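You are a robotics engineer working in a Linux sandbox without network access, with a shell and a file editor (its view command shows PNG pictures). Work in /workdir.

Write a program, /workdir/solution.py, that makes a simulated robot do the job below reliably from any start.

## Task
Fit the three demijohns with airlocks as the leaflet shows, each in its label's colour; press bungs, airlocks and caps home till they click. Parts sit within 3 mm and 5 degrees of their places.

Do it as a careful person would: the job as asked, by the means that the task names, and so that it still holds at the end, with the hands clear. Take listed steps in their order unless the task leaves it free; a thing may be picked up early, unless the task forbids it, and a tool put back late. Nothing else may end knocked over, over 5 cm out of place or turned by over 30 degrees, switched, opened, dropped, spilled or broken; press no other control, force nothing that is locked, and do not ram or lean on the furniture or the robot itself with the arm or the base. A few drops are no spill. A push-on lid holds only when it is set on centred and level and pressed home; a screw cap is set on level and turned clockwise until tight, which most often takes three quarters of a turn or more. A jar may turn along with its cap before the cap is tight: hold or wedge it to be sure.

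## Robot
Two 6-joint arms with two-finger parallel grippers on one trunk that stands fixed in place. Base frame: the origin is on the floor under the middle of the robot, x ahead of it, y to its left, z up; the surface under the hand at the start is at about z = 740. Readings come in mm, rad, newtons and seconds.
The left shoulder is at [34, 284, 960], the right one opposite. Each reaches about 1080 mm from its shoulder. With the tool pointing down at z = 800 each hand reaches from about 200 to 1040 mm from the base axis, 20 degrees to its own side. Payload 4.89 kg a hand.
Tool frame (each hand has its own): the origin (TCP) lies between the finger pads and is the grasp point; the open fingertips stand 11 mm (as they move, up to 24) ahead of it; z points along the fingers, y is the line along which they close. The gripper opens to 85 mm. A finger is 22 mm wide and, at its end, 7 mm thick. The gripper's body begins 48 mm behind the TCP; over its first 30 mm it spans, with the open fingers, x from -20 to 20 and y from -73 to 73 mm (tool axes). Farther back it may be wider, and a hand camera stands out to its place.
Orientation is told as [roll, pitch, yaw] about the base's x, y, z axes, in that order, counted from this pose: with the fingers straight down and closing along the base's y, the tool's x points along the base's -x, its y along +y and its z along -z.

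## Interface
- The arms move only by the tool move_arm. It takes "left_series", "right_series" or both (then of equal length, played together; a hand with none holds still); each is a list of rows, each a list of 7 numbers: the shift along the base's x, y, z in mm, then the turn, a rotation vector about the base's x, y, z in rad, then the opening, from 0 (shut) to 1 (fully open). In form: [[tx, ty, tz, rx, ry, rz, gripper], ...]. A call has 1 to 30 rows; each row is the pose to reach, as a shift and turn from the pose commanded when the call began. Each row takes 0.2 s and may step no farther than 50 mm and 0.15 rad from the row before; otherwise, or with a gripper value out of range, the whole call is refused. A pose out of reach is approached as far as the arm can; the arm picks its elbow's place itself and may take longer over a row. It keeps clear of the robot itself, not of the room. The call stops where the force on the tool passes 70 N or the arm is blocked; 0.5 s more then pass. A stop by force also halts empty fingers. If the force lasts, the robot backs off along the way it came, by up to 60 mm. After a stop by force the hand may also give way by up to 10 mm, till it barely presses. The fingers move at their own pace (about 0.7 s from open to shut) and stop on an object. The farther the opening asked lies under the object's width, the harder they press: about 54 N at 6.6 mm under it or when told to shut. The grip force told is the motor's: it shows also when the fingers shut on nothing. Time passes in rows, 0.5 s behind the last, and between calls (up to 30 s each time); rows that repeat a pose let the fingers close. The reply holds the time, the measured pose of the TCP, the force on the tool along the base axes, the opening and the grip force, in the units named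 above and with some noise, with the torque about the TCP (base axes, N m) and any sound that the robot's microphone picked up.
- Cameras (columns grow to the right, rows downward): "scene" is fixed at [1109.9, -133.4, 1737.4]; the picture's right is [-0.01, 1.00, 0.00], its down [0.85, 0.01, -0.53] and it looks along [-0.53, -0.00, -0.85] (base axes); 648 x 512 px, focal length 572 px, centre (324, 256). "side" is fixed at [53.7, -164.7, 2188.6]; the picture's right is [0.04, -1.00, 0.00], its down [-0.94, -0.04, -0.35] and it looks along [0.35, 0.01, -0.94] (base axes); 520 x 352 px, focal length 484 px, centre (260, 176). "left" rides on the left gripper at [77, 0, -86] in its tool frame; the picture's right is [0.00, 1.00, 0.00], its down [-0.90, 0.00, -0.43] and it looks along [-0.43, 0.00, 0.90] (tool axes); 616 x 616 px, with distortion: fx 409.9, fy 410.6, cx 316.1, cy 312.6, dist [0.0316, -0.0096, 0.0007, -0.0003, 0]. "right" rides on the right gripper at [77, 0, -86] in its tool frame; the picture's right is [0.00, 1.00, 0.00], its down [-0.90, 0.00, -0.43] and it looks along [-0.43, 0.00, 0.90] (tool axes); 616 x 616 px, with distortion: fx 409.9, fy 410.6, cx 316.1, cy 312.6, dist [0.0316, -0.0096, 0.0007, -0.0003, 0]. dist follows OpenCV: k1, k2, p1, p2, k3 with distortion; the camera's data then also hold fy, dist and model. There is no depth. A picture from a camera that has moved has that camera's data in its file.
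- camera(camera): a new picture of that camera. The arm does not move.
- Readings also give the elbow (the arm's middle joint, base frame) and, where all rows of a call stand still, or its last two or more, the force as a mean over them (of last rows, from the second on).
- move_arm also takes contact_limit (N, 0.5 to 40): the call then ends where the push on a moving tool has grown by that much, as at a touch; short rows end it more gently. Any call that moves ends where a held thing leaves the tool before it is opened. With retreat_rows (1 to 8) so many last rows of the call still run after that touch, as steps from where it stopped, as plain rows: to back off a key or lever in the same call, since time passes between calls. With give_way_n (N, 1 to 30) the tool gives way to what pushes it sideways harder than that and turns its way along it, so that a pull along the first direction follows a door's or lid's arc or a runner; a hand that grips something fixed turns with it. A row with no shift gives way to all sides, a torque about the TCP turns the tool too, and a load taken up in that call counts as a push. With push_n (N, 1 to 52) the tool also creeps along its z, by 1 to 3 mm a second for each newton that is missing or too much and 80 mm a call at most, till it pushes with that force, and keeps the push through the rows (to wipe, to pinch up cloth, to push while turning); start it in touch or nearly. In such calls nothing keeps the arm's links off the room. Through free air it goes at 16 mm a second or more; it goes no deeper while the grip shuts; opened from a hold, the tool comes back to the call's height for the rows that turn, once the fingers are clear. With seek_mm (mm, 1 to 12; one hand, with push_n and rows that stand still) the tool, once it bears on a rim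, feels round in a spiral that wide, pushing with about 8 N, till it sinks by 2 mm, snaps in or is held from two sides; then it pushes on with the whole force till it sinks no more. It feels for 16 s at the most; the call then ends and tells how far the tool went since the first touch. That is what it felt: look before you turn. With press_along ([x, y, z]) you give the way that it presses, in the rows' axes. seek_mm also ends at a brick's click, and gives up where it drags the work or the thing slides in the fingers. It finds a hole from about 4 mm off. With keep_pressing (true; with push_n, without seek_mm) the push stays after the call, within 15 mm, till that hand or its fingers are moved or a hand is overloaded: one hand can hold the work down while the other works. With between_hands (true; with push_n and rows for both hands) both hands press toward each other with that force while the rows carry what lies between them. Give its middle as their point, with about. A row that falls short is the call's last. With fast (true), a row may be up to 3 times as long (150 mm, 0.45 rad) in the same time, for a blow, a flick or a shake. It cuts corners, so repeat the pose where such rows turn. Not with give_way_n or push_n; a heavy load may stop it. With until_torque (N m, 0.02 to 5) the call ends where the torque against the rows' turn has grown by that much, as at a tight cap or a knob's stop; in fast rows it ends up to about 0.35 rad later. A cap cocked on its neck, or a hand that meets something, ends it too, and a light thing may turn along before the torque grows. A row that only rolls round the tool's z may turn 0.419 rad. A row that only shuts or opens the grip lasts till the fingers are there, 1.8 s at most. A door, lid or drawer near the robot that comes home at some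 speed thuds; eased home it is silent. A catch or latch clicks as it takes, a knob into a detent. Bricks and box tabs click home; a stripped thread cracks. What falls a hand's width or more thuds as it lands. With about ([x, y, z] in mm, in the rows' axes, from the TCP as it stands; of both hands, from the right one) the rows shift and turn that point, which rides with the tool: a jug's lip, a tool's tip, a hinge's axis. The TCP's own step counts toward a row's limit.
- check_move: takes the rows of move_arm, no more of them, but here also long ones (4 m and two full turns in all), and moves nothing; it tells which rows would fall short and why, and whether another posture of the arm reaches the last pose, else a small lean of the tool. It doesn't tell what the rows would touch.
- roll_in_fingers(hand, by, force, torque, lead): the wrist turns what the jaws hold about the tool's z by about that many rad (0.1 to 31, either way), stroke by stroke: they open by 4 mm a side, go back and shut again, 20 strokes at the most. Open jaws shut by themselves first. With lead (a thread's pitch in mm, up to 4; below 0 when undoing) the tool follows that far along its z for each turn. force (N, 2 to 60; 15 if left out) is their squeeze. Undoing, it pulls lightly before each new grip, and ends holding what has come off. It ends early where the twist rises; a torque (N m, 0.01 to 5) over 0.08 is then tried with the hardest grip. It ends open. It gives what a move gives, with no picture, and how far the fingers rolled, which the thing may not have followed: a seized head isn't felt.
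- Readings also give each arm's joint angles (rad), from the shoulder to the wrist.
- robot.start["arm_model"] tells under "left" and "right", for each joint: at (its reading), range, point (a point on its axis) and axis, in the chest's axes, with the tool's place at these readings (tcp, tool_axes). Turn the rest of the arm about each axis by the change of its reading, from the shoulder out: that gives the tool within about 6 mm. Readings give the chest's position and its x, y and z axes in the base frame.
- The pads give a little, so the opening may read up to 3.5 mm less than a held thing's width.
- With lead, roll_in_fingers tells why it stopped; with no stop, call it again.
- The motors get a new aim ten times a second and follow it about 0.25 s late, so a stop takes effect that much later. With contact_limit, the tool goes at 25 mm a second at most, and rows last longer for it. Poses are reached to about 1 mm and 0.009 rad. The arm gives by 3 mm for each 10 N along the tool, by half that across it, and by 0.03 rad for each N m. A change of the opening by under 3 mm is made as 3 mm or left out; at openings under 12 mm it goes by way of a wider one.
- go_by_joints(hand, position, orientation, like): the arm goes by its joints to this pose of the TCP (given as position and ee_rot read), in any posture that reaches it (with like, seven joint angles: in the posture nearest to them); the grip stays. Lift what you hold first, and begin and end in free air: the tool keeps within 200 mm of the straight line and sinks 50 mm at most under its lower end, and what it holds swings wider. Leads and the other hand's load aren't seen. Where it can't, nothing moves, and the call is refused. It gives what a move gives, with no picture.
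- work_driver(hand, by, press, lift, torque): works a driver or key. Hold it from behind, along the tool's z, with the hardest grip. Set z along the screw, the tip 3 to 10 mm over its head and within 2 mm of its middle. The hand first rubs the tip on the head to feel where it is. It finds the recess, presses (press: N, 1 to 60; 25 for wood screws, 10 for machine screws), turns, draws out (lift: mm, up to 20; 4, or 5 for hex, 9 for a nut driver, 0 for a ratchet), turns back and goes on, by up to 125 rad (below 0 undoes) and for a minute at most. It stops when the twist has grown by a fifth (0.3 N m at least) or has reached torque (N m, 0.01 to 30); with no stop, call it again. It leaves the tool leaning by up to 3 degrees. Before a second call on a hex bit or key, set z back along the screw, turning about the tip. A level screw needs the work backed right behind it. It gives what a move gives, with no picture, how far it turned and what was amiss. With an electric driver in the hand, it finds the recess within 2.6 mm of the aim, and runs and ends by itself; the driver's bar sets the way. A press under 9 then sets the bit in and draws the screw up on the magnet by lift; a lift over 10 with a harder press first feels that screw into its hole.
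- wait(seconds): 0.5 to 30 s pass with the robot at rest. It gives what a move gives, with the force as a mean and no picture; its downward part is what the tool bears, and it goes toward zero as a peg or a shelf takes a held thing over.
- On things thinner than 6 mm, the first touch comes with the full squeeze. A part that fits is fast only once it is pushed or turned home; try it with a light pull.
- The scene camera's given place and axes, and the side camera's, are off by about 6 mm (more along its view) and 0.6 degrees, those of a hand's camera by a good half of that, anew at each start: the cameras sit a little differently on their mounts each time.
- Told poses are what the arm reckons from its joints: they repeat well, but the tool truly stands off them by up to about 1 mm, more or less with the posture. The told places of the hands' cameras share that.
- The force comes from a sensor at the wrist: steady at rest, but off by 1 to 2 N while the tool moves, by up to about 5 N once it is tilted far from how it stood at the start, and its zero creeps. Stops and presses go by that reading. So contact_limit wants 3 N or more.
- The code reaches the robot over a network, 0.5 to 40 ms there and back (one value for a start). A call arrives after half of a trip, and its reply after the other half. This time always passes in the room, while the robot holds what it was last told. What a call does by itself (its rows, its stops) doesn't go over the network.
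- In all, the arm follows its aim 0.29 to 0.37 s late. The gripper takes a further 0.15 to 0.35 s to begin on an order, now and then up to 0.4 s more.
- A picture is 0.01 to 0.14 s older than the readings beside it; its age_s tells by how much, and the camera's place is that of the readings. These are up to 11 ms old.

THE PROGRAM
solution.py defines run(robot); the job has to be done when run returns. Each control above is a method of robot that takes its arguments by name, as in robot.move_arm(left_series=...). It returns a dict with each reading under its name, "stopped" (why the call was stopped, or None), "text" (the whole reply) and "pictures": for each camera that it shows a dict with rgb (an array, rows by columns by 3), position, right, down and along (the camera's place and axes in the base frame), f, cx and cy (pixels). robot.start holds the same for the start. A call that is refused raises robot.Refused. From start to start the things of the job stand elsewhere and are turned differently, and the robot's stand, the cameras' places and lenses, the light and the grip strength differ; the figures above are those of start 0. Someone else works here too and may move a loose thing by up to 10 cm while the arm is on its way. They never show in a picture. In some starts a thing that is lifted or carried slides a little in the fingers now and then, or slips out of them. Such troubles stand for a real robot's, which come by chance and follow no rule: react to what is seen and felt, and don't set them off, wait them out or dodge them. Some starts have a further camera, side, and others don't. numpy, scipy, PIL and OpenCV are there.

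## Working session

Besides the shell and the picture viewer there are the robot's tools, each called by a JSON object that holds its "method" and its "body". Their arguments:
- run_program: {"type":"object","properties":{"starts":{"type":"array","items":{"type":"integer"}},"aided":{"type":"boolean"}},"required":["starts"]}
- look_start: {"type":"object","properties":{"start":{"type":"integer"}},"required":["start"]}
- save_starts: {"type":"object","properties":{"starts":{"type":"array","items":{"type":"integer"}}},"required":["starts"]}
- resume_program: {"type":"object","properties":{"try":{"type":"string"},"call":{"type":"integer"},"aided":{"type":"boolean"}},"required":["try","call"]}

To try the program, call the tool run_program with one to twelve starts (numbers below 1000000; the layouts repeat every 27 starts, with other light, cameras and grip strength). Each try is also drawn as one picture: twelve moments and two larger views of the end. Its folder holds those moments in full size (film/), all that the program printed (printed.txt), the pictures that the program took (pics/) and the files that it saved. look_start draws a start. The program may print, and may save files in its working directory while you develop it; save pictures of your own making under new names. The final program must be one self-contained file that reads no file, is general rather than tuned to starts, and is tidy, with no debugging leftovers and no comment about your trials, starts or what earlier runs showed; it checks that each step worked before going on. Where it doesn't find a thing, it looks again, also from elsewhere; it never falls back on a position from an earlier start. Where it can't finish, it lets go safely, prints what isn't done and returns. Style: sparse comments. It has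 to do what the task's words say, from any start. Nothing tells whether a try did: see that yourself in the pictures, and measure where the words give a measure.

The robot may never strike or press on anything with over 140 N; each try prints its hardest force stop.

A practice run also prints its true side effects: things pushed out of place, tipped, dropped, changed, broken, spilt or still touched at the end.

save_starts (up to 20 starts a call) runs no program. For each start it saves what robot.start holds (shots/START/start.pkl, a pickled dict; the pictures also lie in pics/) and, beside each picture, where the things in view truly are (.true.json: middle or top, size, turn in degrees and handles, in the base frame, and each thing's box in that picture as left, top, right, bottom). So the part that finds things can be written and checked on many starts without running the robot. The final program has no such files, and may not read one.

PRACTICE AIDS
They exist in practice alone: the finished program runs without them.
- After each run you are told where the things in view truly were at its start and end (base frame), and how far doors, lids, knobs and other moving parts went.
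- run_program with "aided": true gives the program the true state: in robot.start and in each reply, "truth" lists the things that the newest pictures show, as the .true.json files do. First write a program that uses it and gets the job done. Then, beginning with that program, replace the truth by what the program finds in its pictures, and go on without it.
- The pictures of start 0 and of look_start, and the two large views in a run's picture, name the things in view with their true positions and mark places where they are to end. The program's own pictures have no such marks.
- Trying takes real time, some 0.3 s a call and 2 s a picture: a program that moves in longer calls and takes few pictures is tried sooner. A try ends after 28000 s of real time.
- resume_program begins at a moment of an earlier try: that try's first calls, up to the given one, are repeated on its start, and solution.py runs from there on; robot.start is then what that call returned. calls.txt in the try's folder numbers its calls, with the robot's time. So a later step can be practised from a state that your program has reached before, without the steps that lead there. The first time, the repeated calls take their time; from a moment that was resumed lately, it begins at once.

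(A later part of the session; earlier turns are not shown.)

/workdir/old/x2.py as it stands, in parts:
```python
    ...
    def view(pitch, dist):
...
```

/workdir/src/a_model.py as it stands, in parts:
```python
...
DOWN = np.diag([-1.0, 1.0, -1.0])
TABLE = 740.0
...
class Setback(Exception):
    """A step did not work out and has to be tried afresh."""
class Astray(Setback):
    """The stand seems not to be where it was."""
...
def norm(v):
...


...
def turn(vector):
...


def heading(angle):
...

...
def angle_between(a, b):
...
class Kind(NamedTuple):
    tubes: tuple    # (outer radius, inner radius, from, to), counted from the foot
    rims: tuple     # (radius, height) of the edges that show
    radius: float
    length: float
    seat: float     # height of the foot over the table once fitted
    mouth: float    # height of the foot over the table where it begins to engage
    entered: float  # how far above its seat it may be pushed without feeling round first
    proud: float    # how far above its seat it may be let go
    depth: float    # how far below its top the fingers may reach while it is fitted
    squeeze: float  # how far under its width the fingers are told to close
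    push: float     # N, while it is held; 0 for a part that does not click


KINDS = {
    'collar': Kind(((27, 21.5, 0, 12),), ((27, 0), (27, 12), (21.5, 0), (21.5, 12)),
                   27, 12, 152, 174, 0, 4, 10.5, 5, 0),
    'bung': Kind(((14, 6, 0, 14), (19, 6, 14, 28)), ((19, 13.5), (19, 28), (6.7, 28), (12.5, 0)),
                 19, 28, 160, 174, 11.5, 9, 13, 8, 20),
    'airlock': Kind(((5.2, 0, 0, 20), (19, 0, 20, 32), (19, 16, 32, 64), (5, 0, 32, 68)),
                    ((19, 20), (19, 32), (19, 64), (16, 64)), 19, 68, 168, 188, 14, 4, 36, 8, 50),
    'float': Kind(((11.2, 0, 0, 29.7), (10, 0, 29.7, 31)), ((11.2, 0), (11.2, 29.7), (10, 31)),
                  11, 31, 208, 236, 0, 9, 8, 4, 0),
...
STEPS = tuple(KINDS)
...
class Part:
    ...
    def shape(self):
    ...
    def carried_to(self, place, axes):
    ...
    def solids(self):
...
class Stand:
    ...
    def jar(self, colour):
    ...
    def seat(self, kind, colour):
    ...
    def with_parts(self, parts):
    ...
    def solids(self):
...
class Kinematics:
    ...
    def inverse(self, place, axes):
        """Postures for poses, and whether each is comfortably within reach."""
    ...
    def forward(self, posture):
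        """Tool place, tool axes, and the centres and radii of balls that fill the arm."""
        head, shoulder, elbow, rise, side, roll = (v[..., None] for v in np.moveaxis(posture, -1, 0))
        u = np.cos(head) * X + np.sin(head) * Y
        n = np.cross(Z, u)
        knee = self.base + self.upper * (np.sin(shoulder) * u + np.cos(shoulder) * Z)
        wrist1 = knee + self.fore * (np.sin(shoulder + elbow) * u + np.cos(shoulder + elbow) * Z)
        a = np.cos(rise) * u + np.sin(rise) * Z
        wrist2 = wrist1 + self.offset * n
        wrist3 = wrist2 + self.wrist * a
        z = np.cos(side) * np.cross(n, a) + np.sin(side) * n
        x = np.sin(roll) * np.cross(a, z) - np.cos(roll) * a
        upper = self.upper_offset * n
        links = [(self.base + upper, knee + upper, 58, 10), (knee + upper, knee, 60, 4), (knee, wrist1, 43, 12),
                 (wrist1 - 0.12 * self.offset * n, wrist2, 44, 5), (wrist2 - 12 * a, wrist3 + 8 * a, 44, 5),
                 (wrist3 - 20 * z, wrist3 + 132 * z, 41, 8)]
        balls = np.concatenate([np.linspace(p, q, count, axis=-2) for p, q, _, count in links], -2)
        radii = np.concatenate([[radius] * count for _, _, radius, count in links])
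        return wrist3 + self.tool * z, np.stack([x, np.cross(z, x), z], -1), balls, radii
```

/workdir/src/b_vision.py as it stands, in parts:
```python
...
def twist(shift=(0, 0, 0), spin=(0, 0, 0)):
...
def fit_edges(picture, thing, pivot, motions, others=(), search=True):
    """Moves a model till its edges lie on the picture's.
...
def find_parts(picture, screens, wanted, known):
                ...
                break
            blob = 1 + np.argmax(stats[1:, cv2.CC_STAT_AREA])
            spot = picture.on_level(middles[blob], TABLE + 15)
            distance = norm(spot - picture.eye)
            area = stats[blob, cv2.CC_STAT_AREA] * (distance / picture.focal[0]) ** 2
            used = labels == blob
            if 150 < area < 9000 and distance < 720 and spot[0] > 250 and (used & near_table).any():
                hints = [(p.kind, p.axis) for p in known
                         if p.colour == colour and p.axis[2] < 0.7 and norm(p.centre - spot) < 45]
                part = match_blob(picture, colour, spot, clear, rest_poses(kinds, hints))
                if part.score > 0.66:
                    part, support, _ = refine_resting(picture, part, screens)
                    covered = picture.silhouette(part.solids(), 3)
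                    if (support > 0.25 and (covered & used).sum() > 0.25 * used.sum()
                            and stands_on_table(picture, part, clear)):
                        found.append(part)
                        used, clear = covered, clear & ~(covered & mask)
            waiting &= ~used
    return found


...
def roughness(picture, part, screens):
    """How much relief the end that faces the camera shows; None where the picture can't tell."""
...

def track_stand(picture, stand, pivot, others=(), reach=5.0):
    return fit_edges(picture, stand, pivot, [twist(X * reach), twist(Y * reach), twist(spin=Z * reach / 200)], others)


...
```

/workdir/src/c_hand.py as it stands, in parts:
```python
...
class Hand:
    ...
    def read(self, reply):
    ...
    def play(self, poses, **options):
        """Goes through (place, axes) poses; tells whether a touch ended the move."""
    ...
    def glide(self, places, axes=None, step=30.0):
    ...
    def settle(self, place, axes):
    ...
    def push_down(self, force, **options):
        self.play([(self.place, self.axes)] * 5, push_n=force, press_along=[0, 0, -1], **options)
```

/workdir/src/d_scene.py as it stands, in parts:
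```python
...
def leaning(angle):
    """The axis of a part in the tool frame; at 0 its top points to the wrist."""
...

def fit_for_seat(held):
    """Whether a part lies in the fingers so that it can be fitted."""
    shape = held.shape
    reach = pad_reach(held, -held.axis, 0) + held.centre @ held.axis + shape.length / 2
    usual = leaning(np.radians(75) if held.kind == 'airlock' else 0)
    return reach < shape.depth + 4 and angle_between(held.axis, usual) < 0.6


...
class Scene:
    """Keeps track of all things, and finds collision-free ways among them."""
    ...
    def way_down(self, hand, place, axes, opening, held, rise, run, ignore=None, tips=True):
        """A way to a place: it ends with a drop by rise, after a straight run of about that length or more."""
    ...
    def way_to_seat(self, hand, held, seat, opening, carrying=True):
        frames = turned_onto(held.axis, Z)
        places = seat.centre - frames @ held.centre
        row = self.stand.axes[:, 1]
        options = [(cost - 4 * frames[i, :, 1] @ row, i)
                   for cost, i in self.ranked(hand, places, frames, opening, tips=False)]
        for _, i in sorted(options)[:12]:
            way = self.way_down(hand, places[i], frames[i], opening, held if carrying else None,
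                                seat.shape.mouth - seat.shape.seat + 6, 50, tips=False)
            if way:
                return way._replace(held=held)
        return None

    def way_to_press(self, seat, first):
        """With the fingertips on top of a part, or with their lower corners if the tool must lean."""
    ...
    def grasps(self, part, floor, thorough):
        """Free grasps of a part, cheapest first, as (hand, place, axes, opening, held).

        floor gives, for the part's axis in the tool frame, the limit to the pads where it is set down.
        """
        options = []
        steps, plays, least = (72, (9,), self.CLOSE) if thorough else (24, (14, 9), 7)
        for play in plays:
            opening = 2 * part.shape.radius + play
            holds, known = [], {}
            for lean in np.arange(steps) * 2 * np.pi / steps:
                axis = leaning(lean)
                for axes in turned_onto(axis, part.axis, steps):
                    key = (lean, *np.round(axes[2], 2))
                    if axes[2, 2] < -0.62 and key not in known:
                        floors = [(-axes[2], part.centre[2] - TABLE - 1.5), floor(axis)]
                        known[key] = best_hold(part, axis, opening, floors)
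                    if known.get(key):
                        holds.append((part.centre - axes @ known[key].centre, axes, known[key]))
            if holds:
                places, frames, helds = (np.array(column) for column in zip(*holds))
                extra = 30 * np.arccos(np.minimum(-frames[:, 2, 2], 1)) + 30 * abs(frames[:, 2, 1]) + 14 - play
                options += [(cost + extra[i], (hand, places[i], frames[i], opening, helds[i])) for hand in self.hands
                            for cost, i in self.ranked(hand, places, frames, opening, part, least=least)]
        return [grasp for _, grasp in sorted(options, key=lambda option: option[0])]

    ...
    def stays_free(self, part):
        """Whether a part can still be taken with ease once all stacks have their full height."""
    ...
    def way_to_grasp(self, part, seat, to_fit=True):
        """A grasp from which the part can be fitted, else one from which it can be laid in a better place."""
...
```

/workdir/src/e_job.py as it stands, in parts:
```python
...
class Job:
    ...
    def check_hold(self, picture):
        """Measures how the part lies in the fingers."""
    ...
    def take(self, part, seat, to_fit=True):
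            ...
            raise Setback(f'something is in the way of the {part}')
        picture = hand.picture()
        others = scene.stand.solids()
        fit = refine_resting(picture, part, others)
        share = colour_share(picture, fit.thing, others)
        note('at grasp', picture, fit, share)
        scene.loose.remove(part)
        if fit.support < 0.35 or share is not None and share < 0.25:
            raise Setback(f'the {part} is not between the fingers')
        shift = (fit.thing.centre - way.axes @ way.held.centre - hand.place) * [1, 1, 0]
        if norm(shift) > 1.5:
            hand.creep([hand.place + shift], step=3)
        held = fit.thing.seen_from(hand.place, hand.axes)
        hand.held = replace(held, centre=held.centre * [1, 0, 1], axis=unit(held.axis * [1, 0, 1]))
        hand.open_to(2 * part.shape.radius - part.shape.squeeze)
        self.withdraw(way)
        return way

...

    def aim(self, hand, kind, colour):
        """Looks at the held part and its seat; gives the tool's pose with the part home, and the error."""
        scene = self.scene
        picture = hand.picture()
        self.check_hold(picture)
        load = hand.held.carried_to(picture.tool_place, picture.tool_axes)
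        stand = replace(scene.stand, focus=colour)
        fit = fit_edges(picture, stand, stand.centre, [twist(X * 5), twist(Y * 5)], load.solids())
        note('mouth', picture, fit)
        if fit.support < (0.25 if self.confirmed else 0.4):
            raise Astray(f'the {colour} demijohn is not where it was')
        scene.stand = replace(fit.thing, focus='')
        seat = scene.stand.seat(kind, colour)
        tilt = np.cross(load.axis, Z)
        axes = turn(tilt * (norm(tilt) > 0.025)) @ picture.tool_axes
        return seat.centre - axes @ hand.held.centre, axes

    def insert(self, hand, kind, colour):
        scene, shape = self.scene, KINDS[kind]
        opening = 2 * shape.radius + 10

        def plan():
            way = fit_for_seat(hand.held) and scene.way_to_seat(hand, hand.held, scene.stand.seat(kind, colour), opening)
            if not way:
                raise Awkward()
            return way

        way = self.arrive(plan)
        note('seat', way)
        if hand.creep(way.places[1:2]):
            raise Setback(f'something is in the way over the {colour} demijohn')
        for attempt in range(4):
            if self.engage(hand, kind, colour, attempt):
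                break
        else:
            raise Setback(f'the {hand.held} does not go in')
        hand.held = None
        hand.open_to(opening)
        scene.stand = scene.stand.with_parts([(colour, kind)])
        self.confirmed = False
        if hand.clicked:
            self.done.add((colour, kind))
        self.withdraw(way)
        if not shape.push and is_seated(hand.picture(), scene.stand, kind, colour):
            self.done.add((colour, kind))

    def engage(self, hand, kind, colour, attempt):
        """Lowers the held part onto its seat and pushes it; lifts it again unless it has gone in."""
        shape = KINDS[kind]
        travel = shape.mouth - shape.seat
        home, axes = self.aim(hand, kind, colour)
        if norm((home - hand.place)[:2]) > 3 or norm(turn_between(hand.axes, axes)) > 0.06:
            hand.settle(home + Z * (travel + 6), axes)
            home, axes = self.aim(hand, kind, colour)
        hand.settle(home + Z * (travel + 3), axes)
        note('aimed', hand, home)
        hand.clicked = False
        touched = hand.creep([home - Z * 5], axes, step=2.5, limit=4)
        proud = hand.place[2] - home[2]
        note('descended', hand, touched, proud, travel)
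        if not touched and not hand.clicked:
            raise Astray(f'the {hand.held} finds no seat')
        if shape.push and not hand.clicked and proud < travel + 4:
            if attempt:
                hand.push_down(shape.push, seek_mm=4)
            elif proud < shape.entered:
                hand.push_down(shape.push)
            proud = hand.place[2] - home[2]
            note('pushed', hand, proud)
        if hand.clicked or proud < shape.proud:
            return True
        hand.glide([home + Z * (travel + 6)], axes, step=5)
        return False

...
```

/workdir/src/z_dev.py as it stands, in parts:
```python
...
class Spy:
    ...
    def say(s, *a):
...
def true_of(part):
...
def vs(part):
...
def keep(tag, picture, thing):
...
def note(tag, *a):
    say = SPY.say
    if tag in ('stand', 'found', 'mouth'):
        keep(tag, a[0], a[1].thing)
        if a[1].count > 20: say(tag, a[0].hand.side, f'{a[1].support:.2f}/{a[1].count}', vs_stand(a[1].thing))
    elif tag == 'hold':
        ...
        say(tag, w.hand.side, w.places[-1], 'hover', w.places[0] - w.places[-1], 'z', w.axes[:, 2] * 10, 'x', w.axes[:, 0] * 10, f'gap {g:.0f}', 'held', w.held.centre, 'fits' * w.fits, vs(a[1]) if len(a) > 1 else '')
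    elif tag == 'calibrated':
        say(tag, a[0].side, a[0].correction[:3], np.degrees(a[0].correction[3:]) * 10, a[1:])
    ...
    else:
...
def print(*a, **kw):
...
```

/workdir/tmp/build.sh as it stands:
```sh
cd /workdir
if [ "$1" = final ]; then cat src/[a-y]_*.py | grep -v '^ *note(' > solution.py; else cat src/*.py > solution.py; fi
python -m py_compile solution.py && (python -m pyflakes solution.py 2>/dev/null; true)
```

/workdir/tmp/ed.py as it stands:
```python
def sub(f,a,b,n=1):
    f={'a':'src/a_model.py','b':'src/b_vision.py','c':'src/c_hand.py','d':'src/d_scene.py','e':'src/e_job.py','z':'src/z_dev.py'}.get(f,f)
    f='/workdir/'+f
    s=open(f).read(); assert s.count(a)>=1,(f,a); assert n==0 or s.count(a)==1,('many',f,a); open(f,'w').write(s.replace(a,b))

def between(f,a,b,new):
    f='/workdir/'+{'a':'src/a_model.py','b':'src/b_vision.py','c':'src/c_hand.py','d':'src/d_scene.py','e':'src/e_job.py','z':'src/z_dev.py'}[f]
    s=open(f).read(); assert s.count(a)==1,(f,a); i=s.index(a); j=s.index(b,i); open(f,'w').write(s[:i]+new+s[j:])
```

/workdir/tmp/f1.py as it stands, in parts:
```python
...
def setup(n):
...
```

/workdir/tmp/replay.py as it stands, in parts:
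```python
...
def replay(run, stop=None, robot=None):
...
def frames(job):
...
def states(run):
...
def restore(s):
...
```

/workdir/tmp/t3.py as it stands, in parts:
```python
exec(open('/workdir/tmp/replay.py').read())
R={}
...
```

View /workdir/tmp/a.jpg

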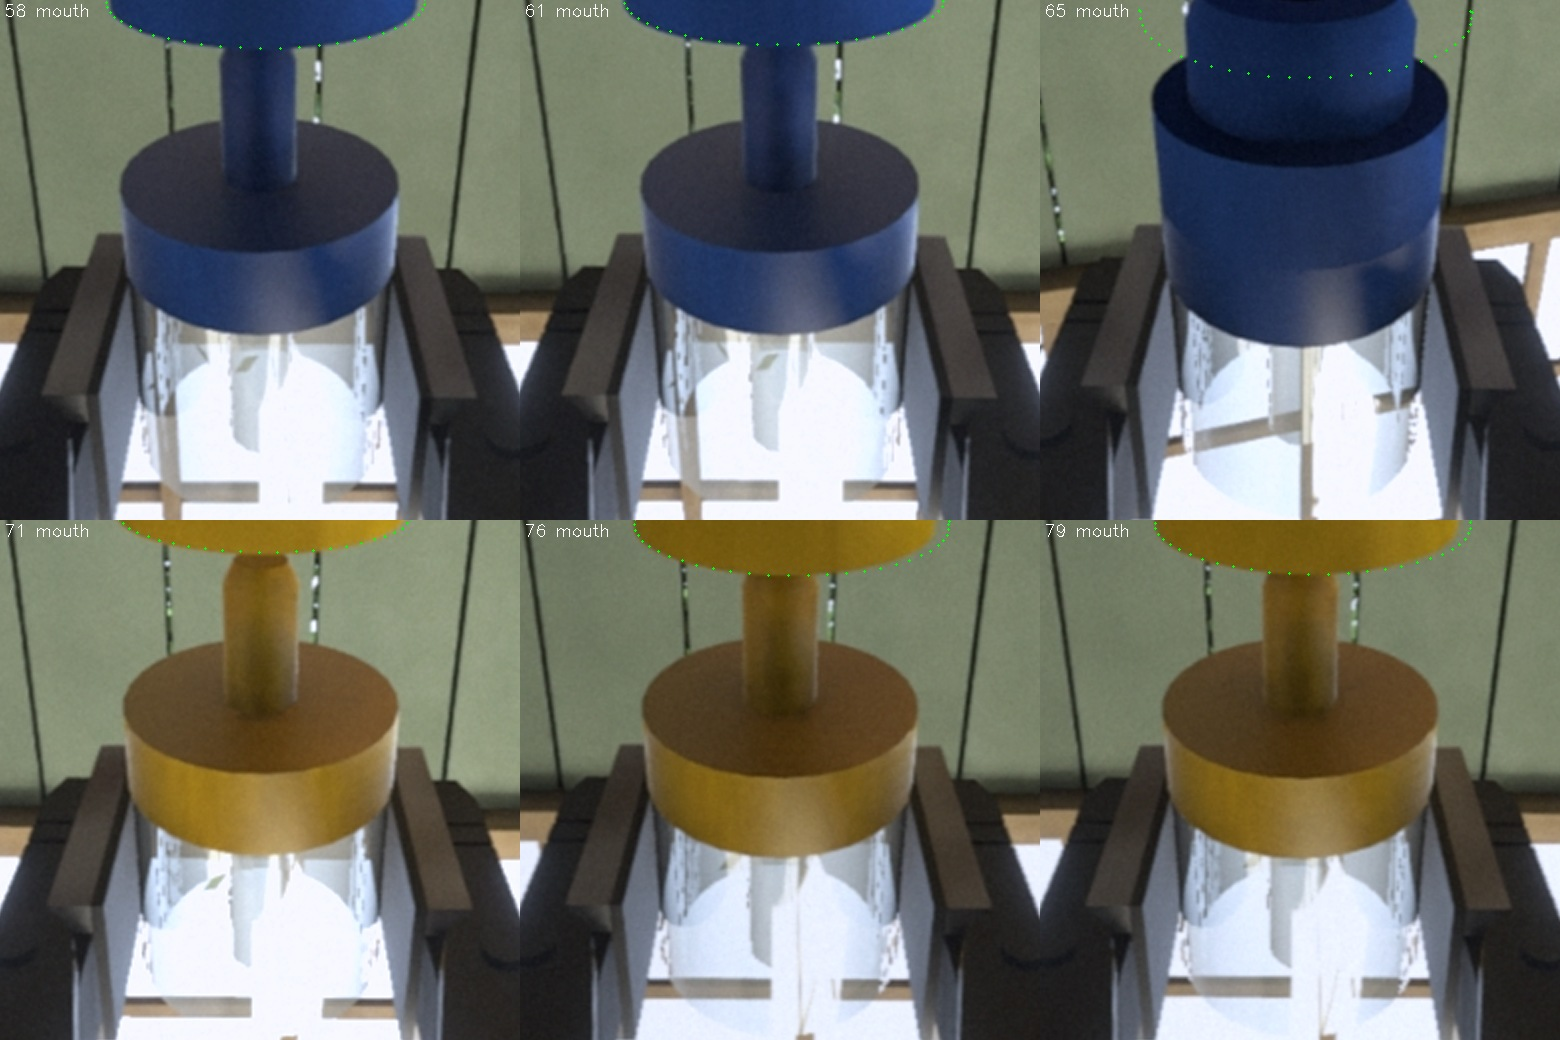

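```bash
cd /workdir && cat > tmp/t5.py <<'E'
exec(open('/workdir/tmp/replay.py').read())
R={}
for run in sys.argv[1:]:
  for s in states(run):
    if s['tag']!='mouth': continue
    pic,t,st,lo=restore(s); q=[q for q in s['truth'] if 'stand' in q['name']]
    if not q: continue
    true=replace(st,centre=np.append(q[0]['centre'][:2],TABLE),yaw=np.radians(q[0]['yaw']+90))
    L=pic.hand.held.carried_to(pic.tool_place,pic.tool_axes); load=L.solids(); c=t.focus
    tp=[p for p in s['truth'] if p['name'].endswith(L.kind) and norm(p['centre']-L.centre)<15]
    if not tp: continue
    herr=L.centre-tp[0]['centre']
    rng=np.random.default_rng(0); st=replace(true,focus=c,centre=true.centre+np.append(rng.normal(size=2),0))
    row=[]
    for mot in ([twist(X*5),twist(Y*5)],[twist(X*5),twist(Y*5),twist(Z*2)]):
        f=fit_edges(pic,st,st.centre,mot,load); e=f.thing.jar(c)-true.jar(c)-herr
        row+=[*e[:2],f.support]
    R.setdefault(L.kind,[]).append(row)
    if L.kind in os.environ.get('K',''): print(run,s['pic'],'hold',herr,np.array(row),f.count,f.thing.centre[2]-TABLE)
for k,v in R.items(): v=np.array(v); print(k,len(v),'mean',v.mean(0).round(2).tolist(),'sd',v.std(0).round(2).tolist(),'maxabs',abs(v).max(0).round(2).tolist(),'min sup',v.min(0).round(2).tolist()[2::3])
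E
K=airlock python tmp/t5.py 13:0 14:3 14:8 14:16 14:19 | awk 'NR%3==0 || /mean/'
```

```text
13:0 61 hold [-0.89 -0.27  0.07] [1.06 0.1  0.52 2.95 0.31 0.65] 92 1.0117370853763532
14:3 62 hold [1.18 1.03 1.56] [-2.23  0.53  0.42  2.1   0.06  0.8 ] 94 1.9080416396086548
14:3 71 hold [1.27 1.15 1.4 ] [-3.22  0.3   0.41  0.15 -0.22  0.58] 92 1.8650129327778586
14:3 76 hold [0.74 0.75 1.44] [-4.54 -0.8   0.32  0.41  0.29  0.81] 90 1.6520887637911983
14:3 83 hold [1.27 1.39 1.11] [-5.3   0.41  0.37 -0.25 -0.67  0.79] 92 1.8170396338190358
14:3 88 hold [1.85 1.03 1.45] [-6.07  1.06  0.41 -0.87 -0.03  0.83] 92 1.774186500337123
14:3 95 hold [1.57 0.95 1.39] [-5.8   1.48  0.43 -1.1   0.39  0.87] 92 1.6058476720482986
14:3 100 hold [1.4  0.95 1.13] [-5.24  1.23  0.4  -0.52  0.15  0.84] 92 1.6166687086152933
14:8 65 hold [1.66 0.6  0.96] [-2.24 -0.13  0.47  1.64  0.05  0.77] 92 1.8912405521889468
14:8 70 hold [2.12 0.59 1.01] [-2.89  0.68  0.41  1.    0.22  0.8 ] 90 2.0516893077293616
14:8 77 hold [1.95 0.42 1.03] [-3.1  -0.01  0.36  0.98  0.04  0.85] 92 2.08423347854648
14:8 82 hold [ 2.08 -0.24  1.61] [-3.25 -0.02  0.39  1.06  0.6   0.85] 92 2.0181909531886504
14:8 89 hold [ 2.11 -0.16  1.19] [-2.66  0.69  0.36  1.15  0.75  0.87] 90 1.9983910090542167
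14:8 94 hold [ 1.51 -0.11  1.36] [-2.29  0.6   0.38  1.61  0.76  0.82] 90 2.0922037009511314
14:16 53 hold [ 0.61 -0.32  0.46] [-0.98  0.06  0.59  0.31  0.35  0.59] 90 1.01498282384307
14:16 58 hold [ 0.29 -0.68  0.25] [-1.47  0.37  0.51  0.72  0.66  0.84] 89 1.195530059190446
14:16 65 hold [ 0.26 -0.89  0.36] [-1.18  0.46  0.52  1.33  0.72  0.77] 90 1.6288066918345976
14:16 70 hold [0.62 0.08 0.68] [-1.21 -0.4   0.51  0.75 -0.22  0.81] 88 1.4009921309369702
14:16 77 hold [ 0.56 -0.05  0.44] [-0.99 -0.29  0.47  1.34  0.79  0.81] 88 1.7424486455827264
14:16 82 hold [ 0.69 -0.16  0.78] [-1.17 -0.6   0.45  1.21  0.8   0.75] 88 1.813565917482947
14:19 64 hold [1.15 0.27 0.89] [-0.74 -0.5   0.53  1.15 -0.38  0.78] 92 1.11256248419852
14:19 73 hold [0.68 0.71 0.  ] [ 0.6  -0.85  0.66  0.89 -1.04  0.76] 92 0.5357830605437357
collar 15 mean [0.19, 0.15, 0.66, -0.29, 0.12, 0.74] sd [0.39, 0.32, 0.09, 0.39, 0.31, 0.05] maxabs [0.8, 0.8, 0.76, 0.93, 0.76, 0.83] min sup [0.44, 0.62]
bung 15 mean [-1.23, 0.15, 0.8, -2.03, 0.21, 0.81] sd [0.55, 0.3, 0.05, 0.68, 0.37, 0.05] maxabs [2.15, 0.63, 0.88, 3.97, 1.08, 0.87] min sup [0.68, 0.69]
airlock 66 mean [-2.64, 0.15, 0.44, 0.7, 0.19, 0.76] sd [1.94, 0.62, 0.09, 1.28, 0.43, 0.1] maxabs [7.44, 1.69, 0.66, 5.69, 1.04, 0.87] min sup [0.26, 0.38]
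float 6 mean [0.27, -0.09, 0.67, 0.81, -0.2, 0.69] sd [0.49, 0.32, 0.03, 0.22, 0.26, 0.03] maxabs [0.9, 0.46, 0.71, 1.15, 0.47, 0.76] min sup [0.63, 0.66]
cap 43 mean [0.09, 0.13, 0.6, 0.79, -0.13, 0.61] sd [1.42, 0.4, 0.03, 0.99, 0.34, 0.03] maxabs [3.84, 1.01, 0.67, 4.15, 0.86, 0.68] min sup [0.54, 0.53]
```

```bash
cd /workdir && cp -r src old/src_run14 && python - <<'E'
exec(open('tmp/ed.py').read())
# seek endings
sub('c',"""        self.play([(self.place, self.axes)] * 5, push_n=force, press_along=[0, 0, -1], **options)
""","""        with suppress(Setback):    # however a push ends, the click and the height tell how it went
            self.play([(self.place, self.axes)] * 5, push_n=force, press_along=[0, 0, -1], **options)
""")
sub('e',"""            if attempt:
                hand.push_down(shape.push, seek_mm=4)
            elif proud < shape.entered:
                hand.push_down(shape.push)
""","""            if attempt or proud > shape.entered:
                hand.push_down(shape.push, seek_mm=4)
            else:
                hand.push_down(shape.push)
""")
# forearm end
sub('a',"""        wrist1 = knee + self.fore * (np.sin(shoulder + elbow) * u + np.cos(shoulder + elbow) * Z)
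""","""        fore = np.sin(shoulder + elbow) * u + np.cos(shoulder + elbow) * Z
        wrist1 = knee + self.fore * fore
""")
sub('a',"""        upper = self.upper_offset * n
""","""        upper, housing = self.upper_offset * n, 0.3 * self.offset * n
""")
sub('a',"""                 (wrist1 - 0.12 * self.offset * n, wrist2, 44, 5), (wrist2 - 12 * a, wrist3 + 8 * a, 44, 5),
                 (wrist3 - 20 * z, wrist3 + 132 * z, 41, 8)]""","""                 (wrist1 + 30 * fore - housing, wrist1 + 30 * fore + housing, 55, 2), (wrist1 - housing, wrist2, 44, 5),
                 (wrist2 - 12 * a, wrist3 + 8 * a, 44, 5), (wrist3 - 20 * z, wrist3 + 132 * z, 41, 8)]""")
# usual lean
sub('d',"""def fit_for_seat(held):""",'''def skew(held):
    """How far a part is turned in the fingers from the way it is best fitted."""
    return angle_between(held.axis, leaning(np.radians(75) if held.kind == 'airlock' else 0))


def fit_for_seat(held):''')
sub('d',"""    usual = leaning(np.radians(75) if held.kind == 'airlock' else 0)
    return reach < shape.depth + 4 and angle_between(held.axis, usual) < 0.6""","""    return reach < shape.depth + 4 and skew(held) < 0.6""")
sub('d',"""14 - play
""","""14 - play
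                extra += [60 * min(skew(held), 0.6) * (part.kind == 'airlock') for held in helds]
""")
# aim height
sub('a',"""    push: float     # N, while it is held; 0 for a part that does not click
""",'''    push: float     # N, while it is held; 0 for a part that does not click

    @property
    def travel(self):
        return self.mouth - self.seat

    @property
    def poised(self):
        """How far above its seat it leaves the mouth in view."""
        return max(self.travel + 6, 26)
''')
sub('d',"""            way = self.way_down(hand, places[i], frames[i], opening, held if carrying else None,
                                seat.shape.mouth - seat.shape.seat + 6, 50, tips=False)""","""            way = self.way_down(hand, places[i], frames[i], opening, held if carrying else None,
                                seat.shape.poised, 50, tips=False)""")
between('e',"    def aim(self","    def insert(",'''    def aim(self, hand, kind, colour):
        """Looks at the held part and its seat; gives the tool's pose with the part home."""
        picture = hand.picture()
        self.check_hold(picture)
        load = hand.held.carried_to(picture.tool_place, picture.tool_axes)
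        stand = replace(self.scene.stand, focus=colour)
        motions = [twist(X * 5), twist(Y * 5)] + [twist(Z * 2.5)] * (kind == 'airlock')
        fit = fit_edges(picture, stand, stand.centre, motions, load.solids())
        note('mouth', picture, fit)
        if fit.support < (0.25 if self.confirmed else 0.4):
            raise Astray(f'the {colour} demijohn is not where it was')
        tilt = np.cross(load.axis, Z)
        axes = turn(tilt * (norm(tilt) > 0.025)) @ picture.tool_axes
        return fit.thing.seat(kind, colour).centre - axes @ hand.held.centre, axes

''')
sub('e',"""        travel = shape.mouth - shape.seat
""","")
sub('e',"""            hand.settle(home + Z * (travel + 6), axes)""","""            hand.settle(home + Z * shape.poised, axes)""")
sub('e',"""        hand.settle(home + Z * (travel + 3), axes)""","""        hand.settle(home + Z * (shape.poised - 3), axes)""")
sub('e',"touched, proud, travel)","touched, proud, shape.travel)")
sub('e',"proud < travel + 4","proud < shape.travel + 4")
sub('e',"""        hand.glide([home + Z * (travel + 6)], axes, step=5)""","""        hand.glide([home + Z * shape.poised], axes, step=5)""")
# which way up
sub('b',"""def track_stand(""",'''def right_way_round(picture, part, screens, known=()):
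    """Caps and floats have the same outline either way round, but their foot is hollow."""
    if part.kind not in ('cap', 'float'):
        return part
    relief = roughness(picture, part, screens)
    note('relief', picture, part, relief)
    if relief is None:
        reverse = any(str(p) == str(part) and norm(p.centre - part.centre) < 25 and p.axis @ part.axis < -0.5
                      for p in known)
    else:
        reverse = (relief > 0.05) == ((picture.eye - part.centre) @ part.axis > 0)
    return replace(part, axis=-part.axis) if reverse else part


def track_stand(''')
sub('b',"found.append(part)","found.append(right_way_round(picture, part, screens, known))")
sub('b',"if p.colour == colour and p.axis[2] < 0.7 and","if p.colour == colour and p.lying and")
sub('e',"""            raise Setback(f'the {part} is not between the fingers')
""","""            raise Setback(f'the {part} is not between the fingers')
        seen = right_way_round(picture, fit.thing, others)
        if seen.axis @ part.axis < 0:
            scene.loose.append(seen)
            raise Setback(f'the {part} lies the other way round')
""")
sub('z',"""    elif tag == 'calibrated':""","""    elif tag == 'relief':
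        p, part, r = a; t = true_of(part)
        if r is not None:
            keep(tag, p, part)
            if r > 0.03 or part.upset or t and t['tilt'] > 20: say(tag, part, f'{r:.3f}', f'dist {norm(p.eye - part.centre):.0f}', vs(part))
    elif tag == 'calibrated':""")
E
grep -n "def settle" -A6 src/c_hand.py; bash tmp/build.sh; sed -n 1,50p tmp/f1.py
```

```text
89:    def settle(self, place, axes):
90-        for _ in range(2):
91-            if norm((place - self.place)[:2]) < 0.6 and norm(turn_between(self.axes, axes)) < 0.02:
92-                break
93-            self.glide([place], axes, step=4.0)
94-
95-    def open_to(self, width):
exec(open('/workdir/tmp/lib.py').read())
class FR:
    class Refused(Exception): pass
def synth_room(c):
    r=Room(); d=r.cells-c; x,y=d[...,0],d[...,1]
    tab=(abs(x)<450)&(abs(y)<640)
    leaf=(x>235)&(y>-250)&(y<170); pump=np.hypot(x-315,y+500)<95; wood=(abs(x-50)<29)&(abs(y+320)<102)
    r.bare=tab&~leaf&~pump&~wood; r.votes[...,0]=1; r.votes[...,1]=wood; r.votes[...,2]=leaf; r.outline(); return r
def setup(n):
    s,T=load_start(n); parts,stand,holder=truth_parts(T)
    R=FR(); R.start=s; hands=[Hand(R,k) for k in ('right','left')]
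    sc=Scene(hands); sc.room=synth_room(stand.centre); sc.stand=stand; sc.loose=parts
    return sc
def desc(sc,w,part):
    g=sc.clearance(w.hand,w.places[-1][None],w.axes,w.opening,ignore=part)[0]
    return f"{w.hand.side[0]}{np.degrees(np.arccos(min(1,-w.axes[2,2]))):.0f}/{g:.0f}"
if __name__=='__main__':
  for n in map(int,sys.argv[1:]):
    sc=setup(n); out=[]; t0=time.time()
    for kind in STEPS:
        for col in sc.stand.colours:
            seat=sc.stand.seat(kind,col); part=[p for p in sc.loose if str(p)==str(seat)][0]
            w=sc.way_to_grasp(part,seat)
            out.append('S'*(not w.fits)+desc(sc,w,part) if w else f'[NONE {part} {(part.centre-sc.stand.centre)[:2]}]')
            sc.loose.remove(part); sc.stand=sc.stand.with_parts([(col,kind)])
            if KINDS[kind].push and not sc.way_to_press(seat): out.append('[NOPRESS]')
    print(n,sc.stand.centre[:2],' '.join(out),round(time.time()-t0),flush=True)
```

```bash
cd /workdir && python - <<'E'
exec(open('tmp/ed.py').read())
sub('b',"if p.colour == colour and p.lying and","if p.colour == colour and p.axis[2] < 0.7 and")
sub('tmp/f1.py',"sc.way_to_press(seat)","sc.way_to_press(seat,sc.hands[0])")
sub('tmp/f1.py',"    sc=Scene(hands);","    for h in hands:\n        a=np.sign(h.arm.base[1])*.45; h.parked=h.arm.inverse(h.arm.base+380*heading(a)+Z*200,turn(Z*a)@DOWN)[0]\n    sc=Scene(hands);")
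sub('tmp/f1.py',"exec(open('/workdir/tmp/lib.py').read())","exec(open('/workdir/tmp/lib.py').read())\nnote=lambda *a:None")
E
bash tmp/build.sh; (python tmp/f1.py 0 1 2 3 4 5 6 7 8 9 10 11 12 13 > tmp/f1a.txt &  python tmp/f1.py 14 15 16 17 18 19 20 21 22 23 24 25 26 > tmp/f1b.txt; wait); cat tmp/f1a.txt tmp/f1b.txt | cut -c1-220
```

```text
0 [ 670. -140.] r0/41 r0/14 r15/18 r0/23 l0/46 l0/23 r15/33 r0/19 r0/20 r0/60 r0/60 r15/19 r0/42 r15/40 r0/41 9
1 [ 770. -140.] r5/16 r15/24 l0/41 r0/43 l15/38 l0/53 r15/21 r15/13 r15/39 l30/21 r0/22 r0/18 r0/42 r0/42 Sr15/32 12
2 [ 670. -140.] r0/24 l0/18 l0/41 r0/35 l0/53 r0/13 Sr30/23 l21/12 r15/28 r0/38 r0/60 r15/22 r0/18 r0/42 r0/42 10
3 [ 770. -240.] r0/33 r15/18 Sl0/41 r0/21 r0/22 r0/53 r0/21 Sr15/11 r15/39 r0/53 r0/60 r15/11 r0/42 r15/9 r0/42 8
4 [720. -90.] l15/39 r0/32 l0/41 r0/43 r15/20 l0/49 r0/38 r15/31 r30/29 r0/51 Sl45/13 r0/60 r0/33 r30/30 r15/18 10
5 [ 770. -190.] r15/25 Sl45/9 l0/41 r0/34 l15/51 r0/22 r0/14 r15/21 Sr15/27 Sr45/14 r0/59 r0/30 r0/19 [NONE yellow cap [ 257. -204.]] r0/42 9
6 [670. -40.] l0/41 l0/20 l0/41 l0/53 r0/53 r0/19 r0/17 r15/39 l15/33 r0/25 r0/60 r0/47 r15/26 r0/17 r0/42 7
7 [ 670. -240.] r0/41 r0/13 l0/41 r0/24 [NONE yellow bung [163. 248.]] l0/53 r15/12 r0/40 r15/39 r0/52 r15/21 r0/47 r0/42 r15/24 r0/15 12
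8 [ 820. -140.] Sl15/26 r10/7 l0/41 r0/53 r0/27 l15/51 Sr21/14 r15/39 r15/28 Sl15/17 r0/36 r15/52 r0/42 r15/29 Sr45/8 9
9 [ 670. -140.] r0/41 l0/21 l0/41 r0/22 r0/47 r0/27 r15/22 r15/39 r15/39 r0/60 r15/28 r0/60 r0/18 l0/42 r15/20 10
10 [ 670. -240.] r0/25 r0/41 l0/40 r0/53 r0/53 l0/26 r15/29 r15/39 r0/17 r0/13 r0/60 r0/25 r0/42 r0/42 l0/42 9
11 [ 720. -240.] r0/21 r0/23 r0/41 r0/53 l15/51 l0/53 r33/12 r0/18 r0/11 Sl15/17 r0/17 r0/58 r0/42 r0/32 r0/42 9
12 [ 770. -140.] r0/36 l15/39 r0/26 l30/46 r0/53 l0/53 r33/14 r15/39 r15/21 [NONE white float [127. -81.]] r0/52 Sl50/6 r0/42 r0/32 r0/42 23
13 [720. -90.] r0/23 l15/22 l0/28 r0/53 r15/15 l0/53 r15/22 r15/39 r28/8 r0/14 r0/19 r0/56 r0/42 r0/12 r0/42 9
14 [720. -90.] r0/19 l15/24 l0/41 l15/51 l0/53 r0/53 r21/12 r15/39 Sr15/10 r0/25 r15/14 Sr45/25 r0/42 r0/23 r0/42 10
15 [720. -90.] r0/27 r0/41 l0/37 r0/28 l0/46 l0/28 r15/39 r0/9 l15/39 r0/46 r0/51 Sl30/15 r0/21 r0/42 r0/42 8
16 [720.  10.] l0/21 l0/41 l0/41 l0/12 l0/30 l0/53 l21/37 l32/9 r0/23 l0/60 r0/28 l0/35 [NONE blue cap [139.  32.]] r0/30 l0/24 20
17 [ 720. -190.] r0/24 l15/36 l0/23 r0/34 r0/53 l0/39 r0/24 r15/12 Sr33/12 r0/60 r0/60 r0/16 r15/25 r15/25 r0/32 8
18 [ 670. -240.] r0/16 r0/36 l0/41 r0/33 r0/21 l0/11 r15/20 r15/37 r15/15 r0/60 r0/22 r0/34 r0/42 [NONE yellow cap [ 244. -218.]] r0/42 7
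19 [ 820. -190.] r0/41 r15/12 l15/39 Sl30/33 r0/29 r0/31 r15/39 r15/39 l15/36 Sl45/20 r0/16 r15/24 r15/30 r0/42 r15/24 7
20 [ 770. -140.] r5/8 l15/39 l0/32 r0/43 r0/53 [NONE red bung [125. 280.]] l15/39 r21/20 r15/38 r0/35 r0/49 Sr30/8 r0/20 r0/42 r15/25 14
21 [ 670. -240.] r0/34 r0/32 l0/41 r0/13 r0/31 l0/53 r0/28 r15/39 r21/37 r0/60 r0/28 r0/60 r0/34 r0/42 r0/35 7
22 [ 670. -140.] l15/39 r0/41 l0/17 r0/53 l0/53 l0/53 r0/23 r15/39 r15/39 r0/17 l0/60 r0/49 r15/17 r15/21 r0/42 6
23 [ 820. -190.] r15/10 r15/29 l15/16 r0/53 l30/46 r0/22 r21/12 r15/28 r0/23 r15/21 r15/20 r0/55 r0/42 r15/22 r0/42 6
24 [820. -90.] r15/20 r15/14 l0/41 r0/21 l15/30 l0/53 r15/9 r21/25 r15/39 l30/19 r0/26 r15/52 r0/42 r0/32 r15/40 7
25 [ 720. -190.] r0/41 r0/16 l0/25 l30/46 r0/53 [NONE red bung [115. 189.]] r15/39 r0/23 r0/31 r0/42 r0/60 r15/20 r0/27 r0/28 r30/18 16
26 [ 770. -240.] r15/18 r0/19 r0/31 r0/53 r0/53 r0/14 r15/39 r0/18 r0/12 r0/60 r0/60 r15/20 r0/42 r0/28 r15/16 8
```

```bash
cd /workdir && cat > tmp/f2.py <<'E'
exec(open('/workdir/tmp/f1.py').read().split("if __name__")[0])
n,name=int(sys.argv[1]),sys.argv[2]
sc=setup(n)
for kind in STEPS:
    for col in sc.stand.colours:
        seat=sc.stand.seat(kind,col); part=[p for p in sc.loose if str(p)==str(seat)][0]
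        if str(part)==name and not sc.way_to_grasp(part,seat):
            print(part.centre,[(str(p),(p.centre-part.centre)[:2].round()) for p in sc.loose if norm(p.centre-part.centre)<110])
            shape=part.shape
            for th in (0,1):
                g=sc.grasps(part,lambda a:(-a,shape.length/2-1.5),th); print(len(g),[(h.side,p.round(),a[:,2].round(2)) for h,p,a,o,_ in g[:3]])
            print('stays free',setup(n).stays_free(part))
            sys.exit()
        sc.loose.remove(part); sc.stand=sc.stand.with_parts([(col,kind)])
E
python tmp/f2.py 7 'yellow bung'; python tmp/f2.py 20 'red bung'; python tmp/f2.py 25 'red bung'; python tmp/f2.py 5 'yellow cap';  python tmp/f2.py 18 'yellow cap'
```

```text
[833.   8. 754.] [('yellow bung', array([0., 0.]))]
336 [('left', array([833.,   8., 767.]), array([ 0.,  0., -1.])), ('left', array([833.,   8., 767.]), array([ 0.,  0., -1.])), ('left', array([833.,   8., 767.]), array([ 0.,  0., -1.]))]
1555 [('left', array([833.,   8., 767.]), array([ 0.,  0., -1.])), ('left', array([833.,   8., 767.]), array([ 0.,  0., -1.])), ('left', array([833.,   8., 767.]), array([ 0.,  0., -1.]))]
stays free False
[895. 140. 754.] [('red bung', array([0., 0.]))]
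194 [('left', array([895., 140., 767.]), array([ 0.,  0., -1.])), ('left', array([895., 140., 767.]), array([ 0.,  0., -1.])), ('left', array([895., 140., 767.]), array([ 0.,  0., -1.]))]
887 [('left', array([895., 140., 767.]), array([ 0.,  0., -1.])), ('left', array([895., 140., 767.]), array([ 0.,  0., -1.])), ('left', array([895., 140., 767.]), array([ 0.,  0., -1.]))]
stays free False
[835.  -1. 754.] [('red bung', array([0., 0.]))]
178 [('left', array([835.,  -1., 767.]), array([ 0.,  0., -1.])), ('right', array([835.,  -1., 767.]), array([ 0.,  0., -1.])), ('left', array([835.,  -1., 767.]), array([ 0.,  0., -1.]))]
1019 [('left', array([835.,  -1., 767.]), array([ 0.,  0., -1.])), ('left', array([835.,  -1., 767.]), array([ 0.,  0., -1.])), ('left', array([835.,  -1., 767.]), array([ 0.,  0., -1.]))]
stays free True
[1027. -394.  750.] [('yellow cap', array([0., 0.]))]
0 []
0 []
stays free False
[ 914. -458.  750.] [('yellow cap', array([0., 0.]))]
0 []
0 []
stays free False
```

```bash
cd /workdir && cat >> tmp/f2.py <<'E'
E
sed -i 's/            print(.stays free.*/            h,p,a,o,held=g[0]; L=np.arange(10.,340,30); P=p+Z*35+np.outer(L,Z); print(sc.clearance(h,P,a,o,held,wary=True),sc.clearance(h,P,a,o,held,part),a[:,0]); print([sc.way_to_table(h,held,False,sc.fitter(seat),part.centre,part) is not None for h,p,a,o,held in g[:3]], sc.way_to_seat(h,held,seat,48) is not None, list(itertools.islice(sc.open_spots(set(sc.hands),part.centre,part),4)))/' tmp/f2.py; python tmp/f2.py 7 'yellow bung'; python tmp/f2.py 25 'red bung'
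```

```text
[833.   8. 754.] [('yellow bung', array([0., 0.]))]
336 [('left', array([833.,   8., 767.]), array([ 0.,  0., -1.])), ('left', array([833.,   8., 767.]), array([ 0.,  0., -1.])), ('left', array([833.,   8., 767.]), array([ 0.,  0., -1.]))]
1555 [('left', array([833.,   8., 767.]), array([ 0.,  0., -1.])), ('left', array([833.,   8., 767.]), array([ 0.,  0., -1.])), ('left', array([833.,   8., 767.]), array([ 0.,  0., -1.]))]
[  -38.     -17.     -17.     -15.96   -10.75     7.   -1000.   -1000.   -1000.   -1000.   -1000.  ] [   69.58    70.59    70.06    72.01    91.43    98.34 -1000.   -1000.   -1000.   -1000.   -1000.  ] [-1.  0.  0.]
[True, True, True] False [array([450.,   0., 740.]), array([450.,  75., 740.]), array([375.,   0., 740.]), array([450., 150., 740.])]
[835.  -1. 754.] [('red bung', array([0., 0.]))]
178 [('left', array([835.,  -1., 767.]), array([ 0.,  0., -1.])), ('right', array([835.,  -1., 767.]), array([ 0.,  0., -1.])), ('left', array([835.,  -1., 767.]), array([ 0.,  0., -1.]))]
1019 [('left', array([835.,  -1., 767.]), array([ 0.,  0., -1.])), ('left', array([835.,  -1., 767.]), array([ 0.,  0., -1.])), ('left', array([835.,  -1., 767.]), array([ 0.,  0., -1.]))]
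[  -82.02   -70.18   -69.49   -53.     -23.   -1000.   -1000.   -1000.   -1000.   -1000.   -1000.  ] [   26.93    30.66    36.21    56.49    70.03 -1000.   -1000.   -1000.   -1000.   -1000.   -1000.  ] [-0.91  0.42  0.  ]
[True, True, True] True [array([475.,   0., 740.]), array([400.,   0., 740.]), array([475.,  75., 740.]), array([450., -75., 740.])]
```

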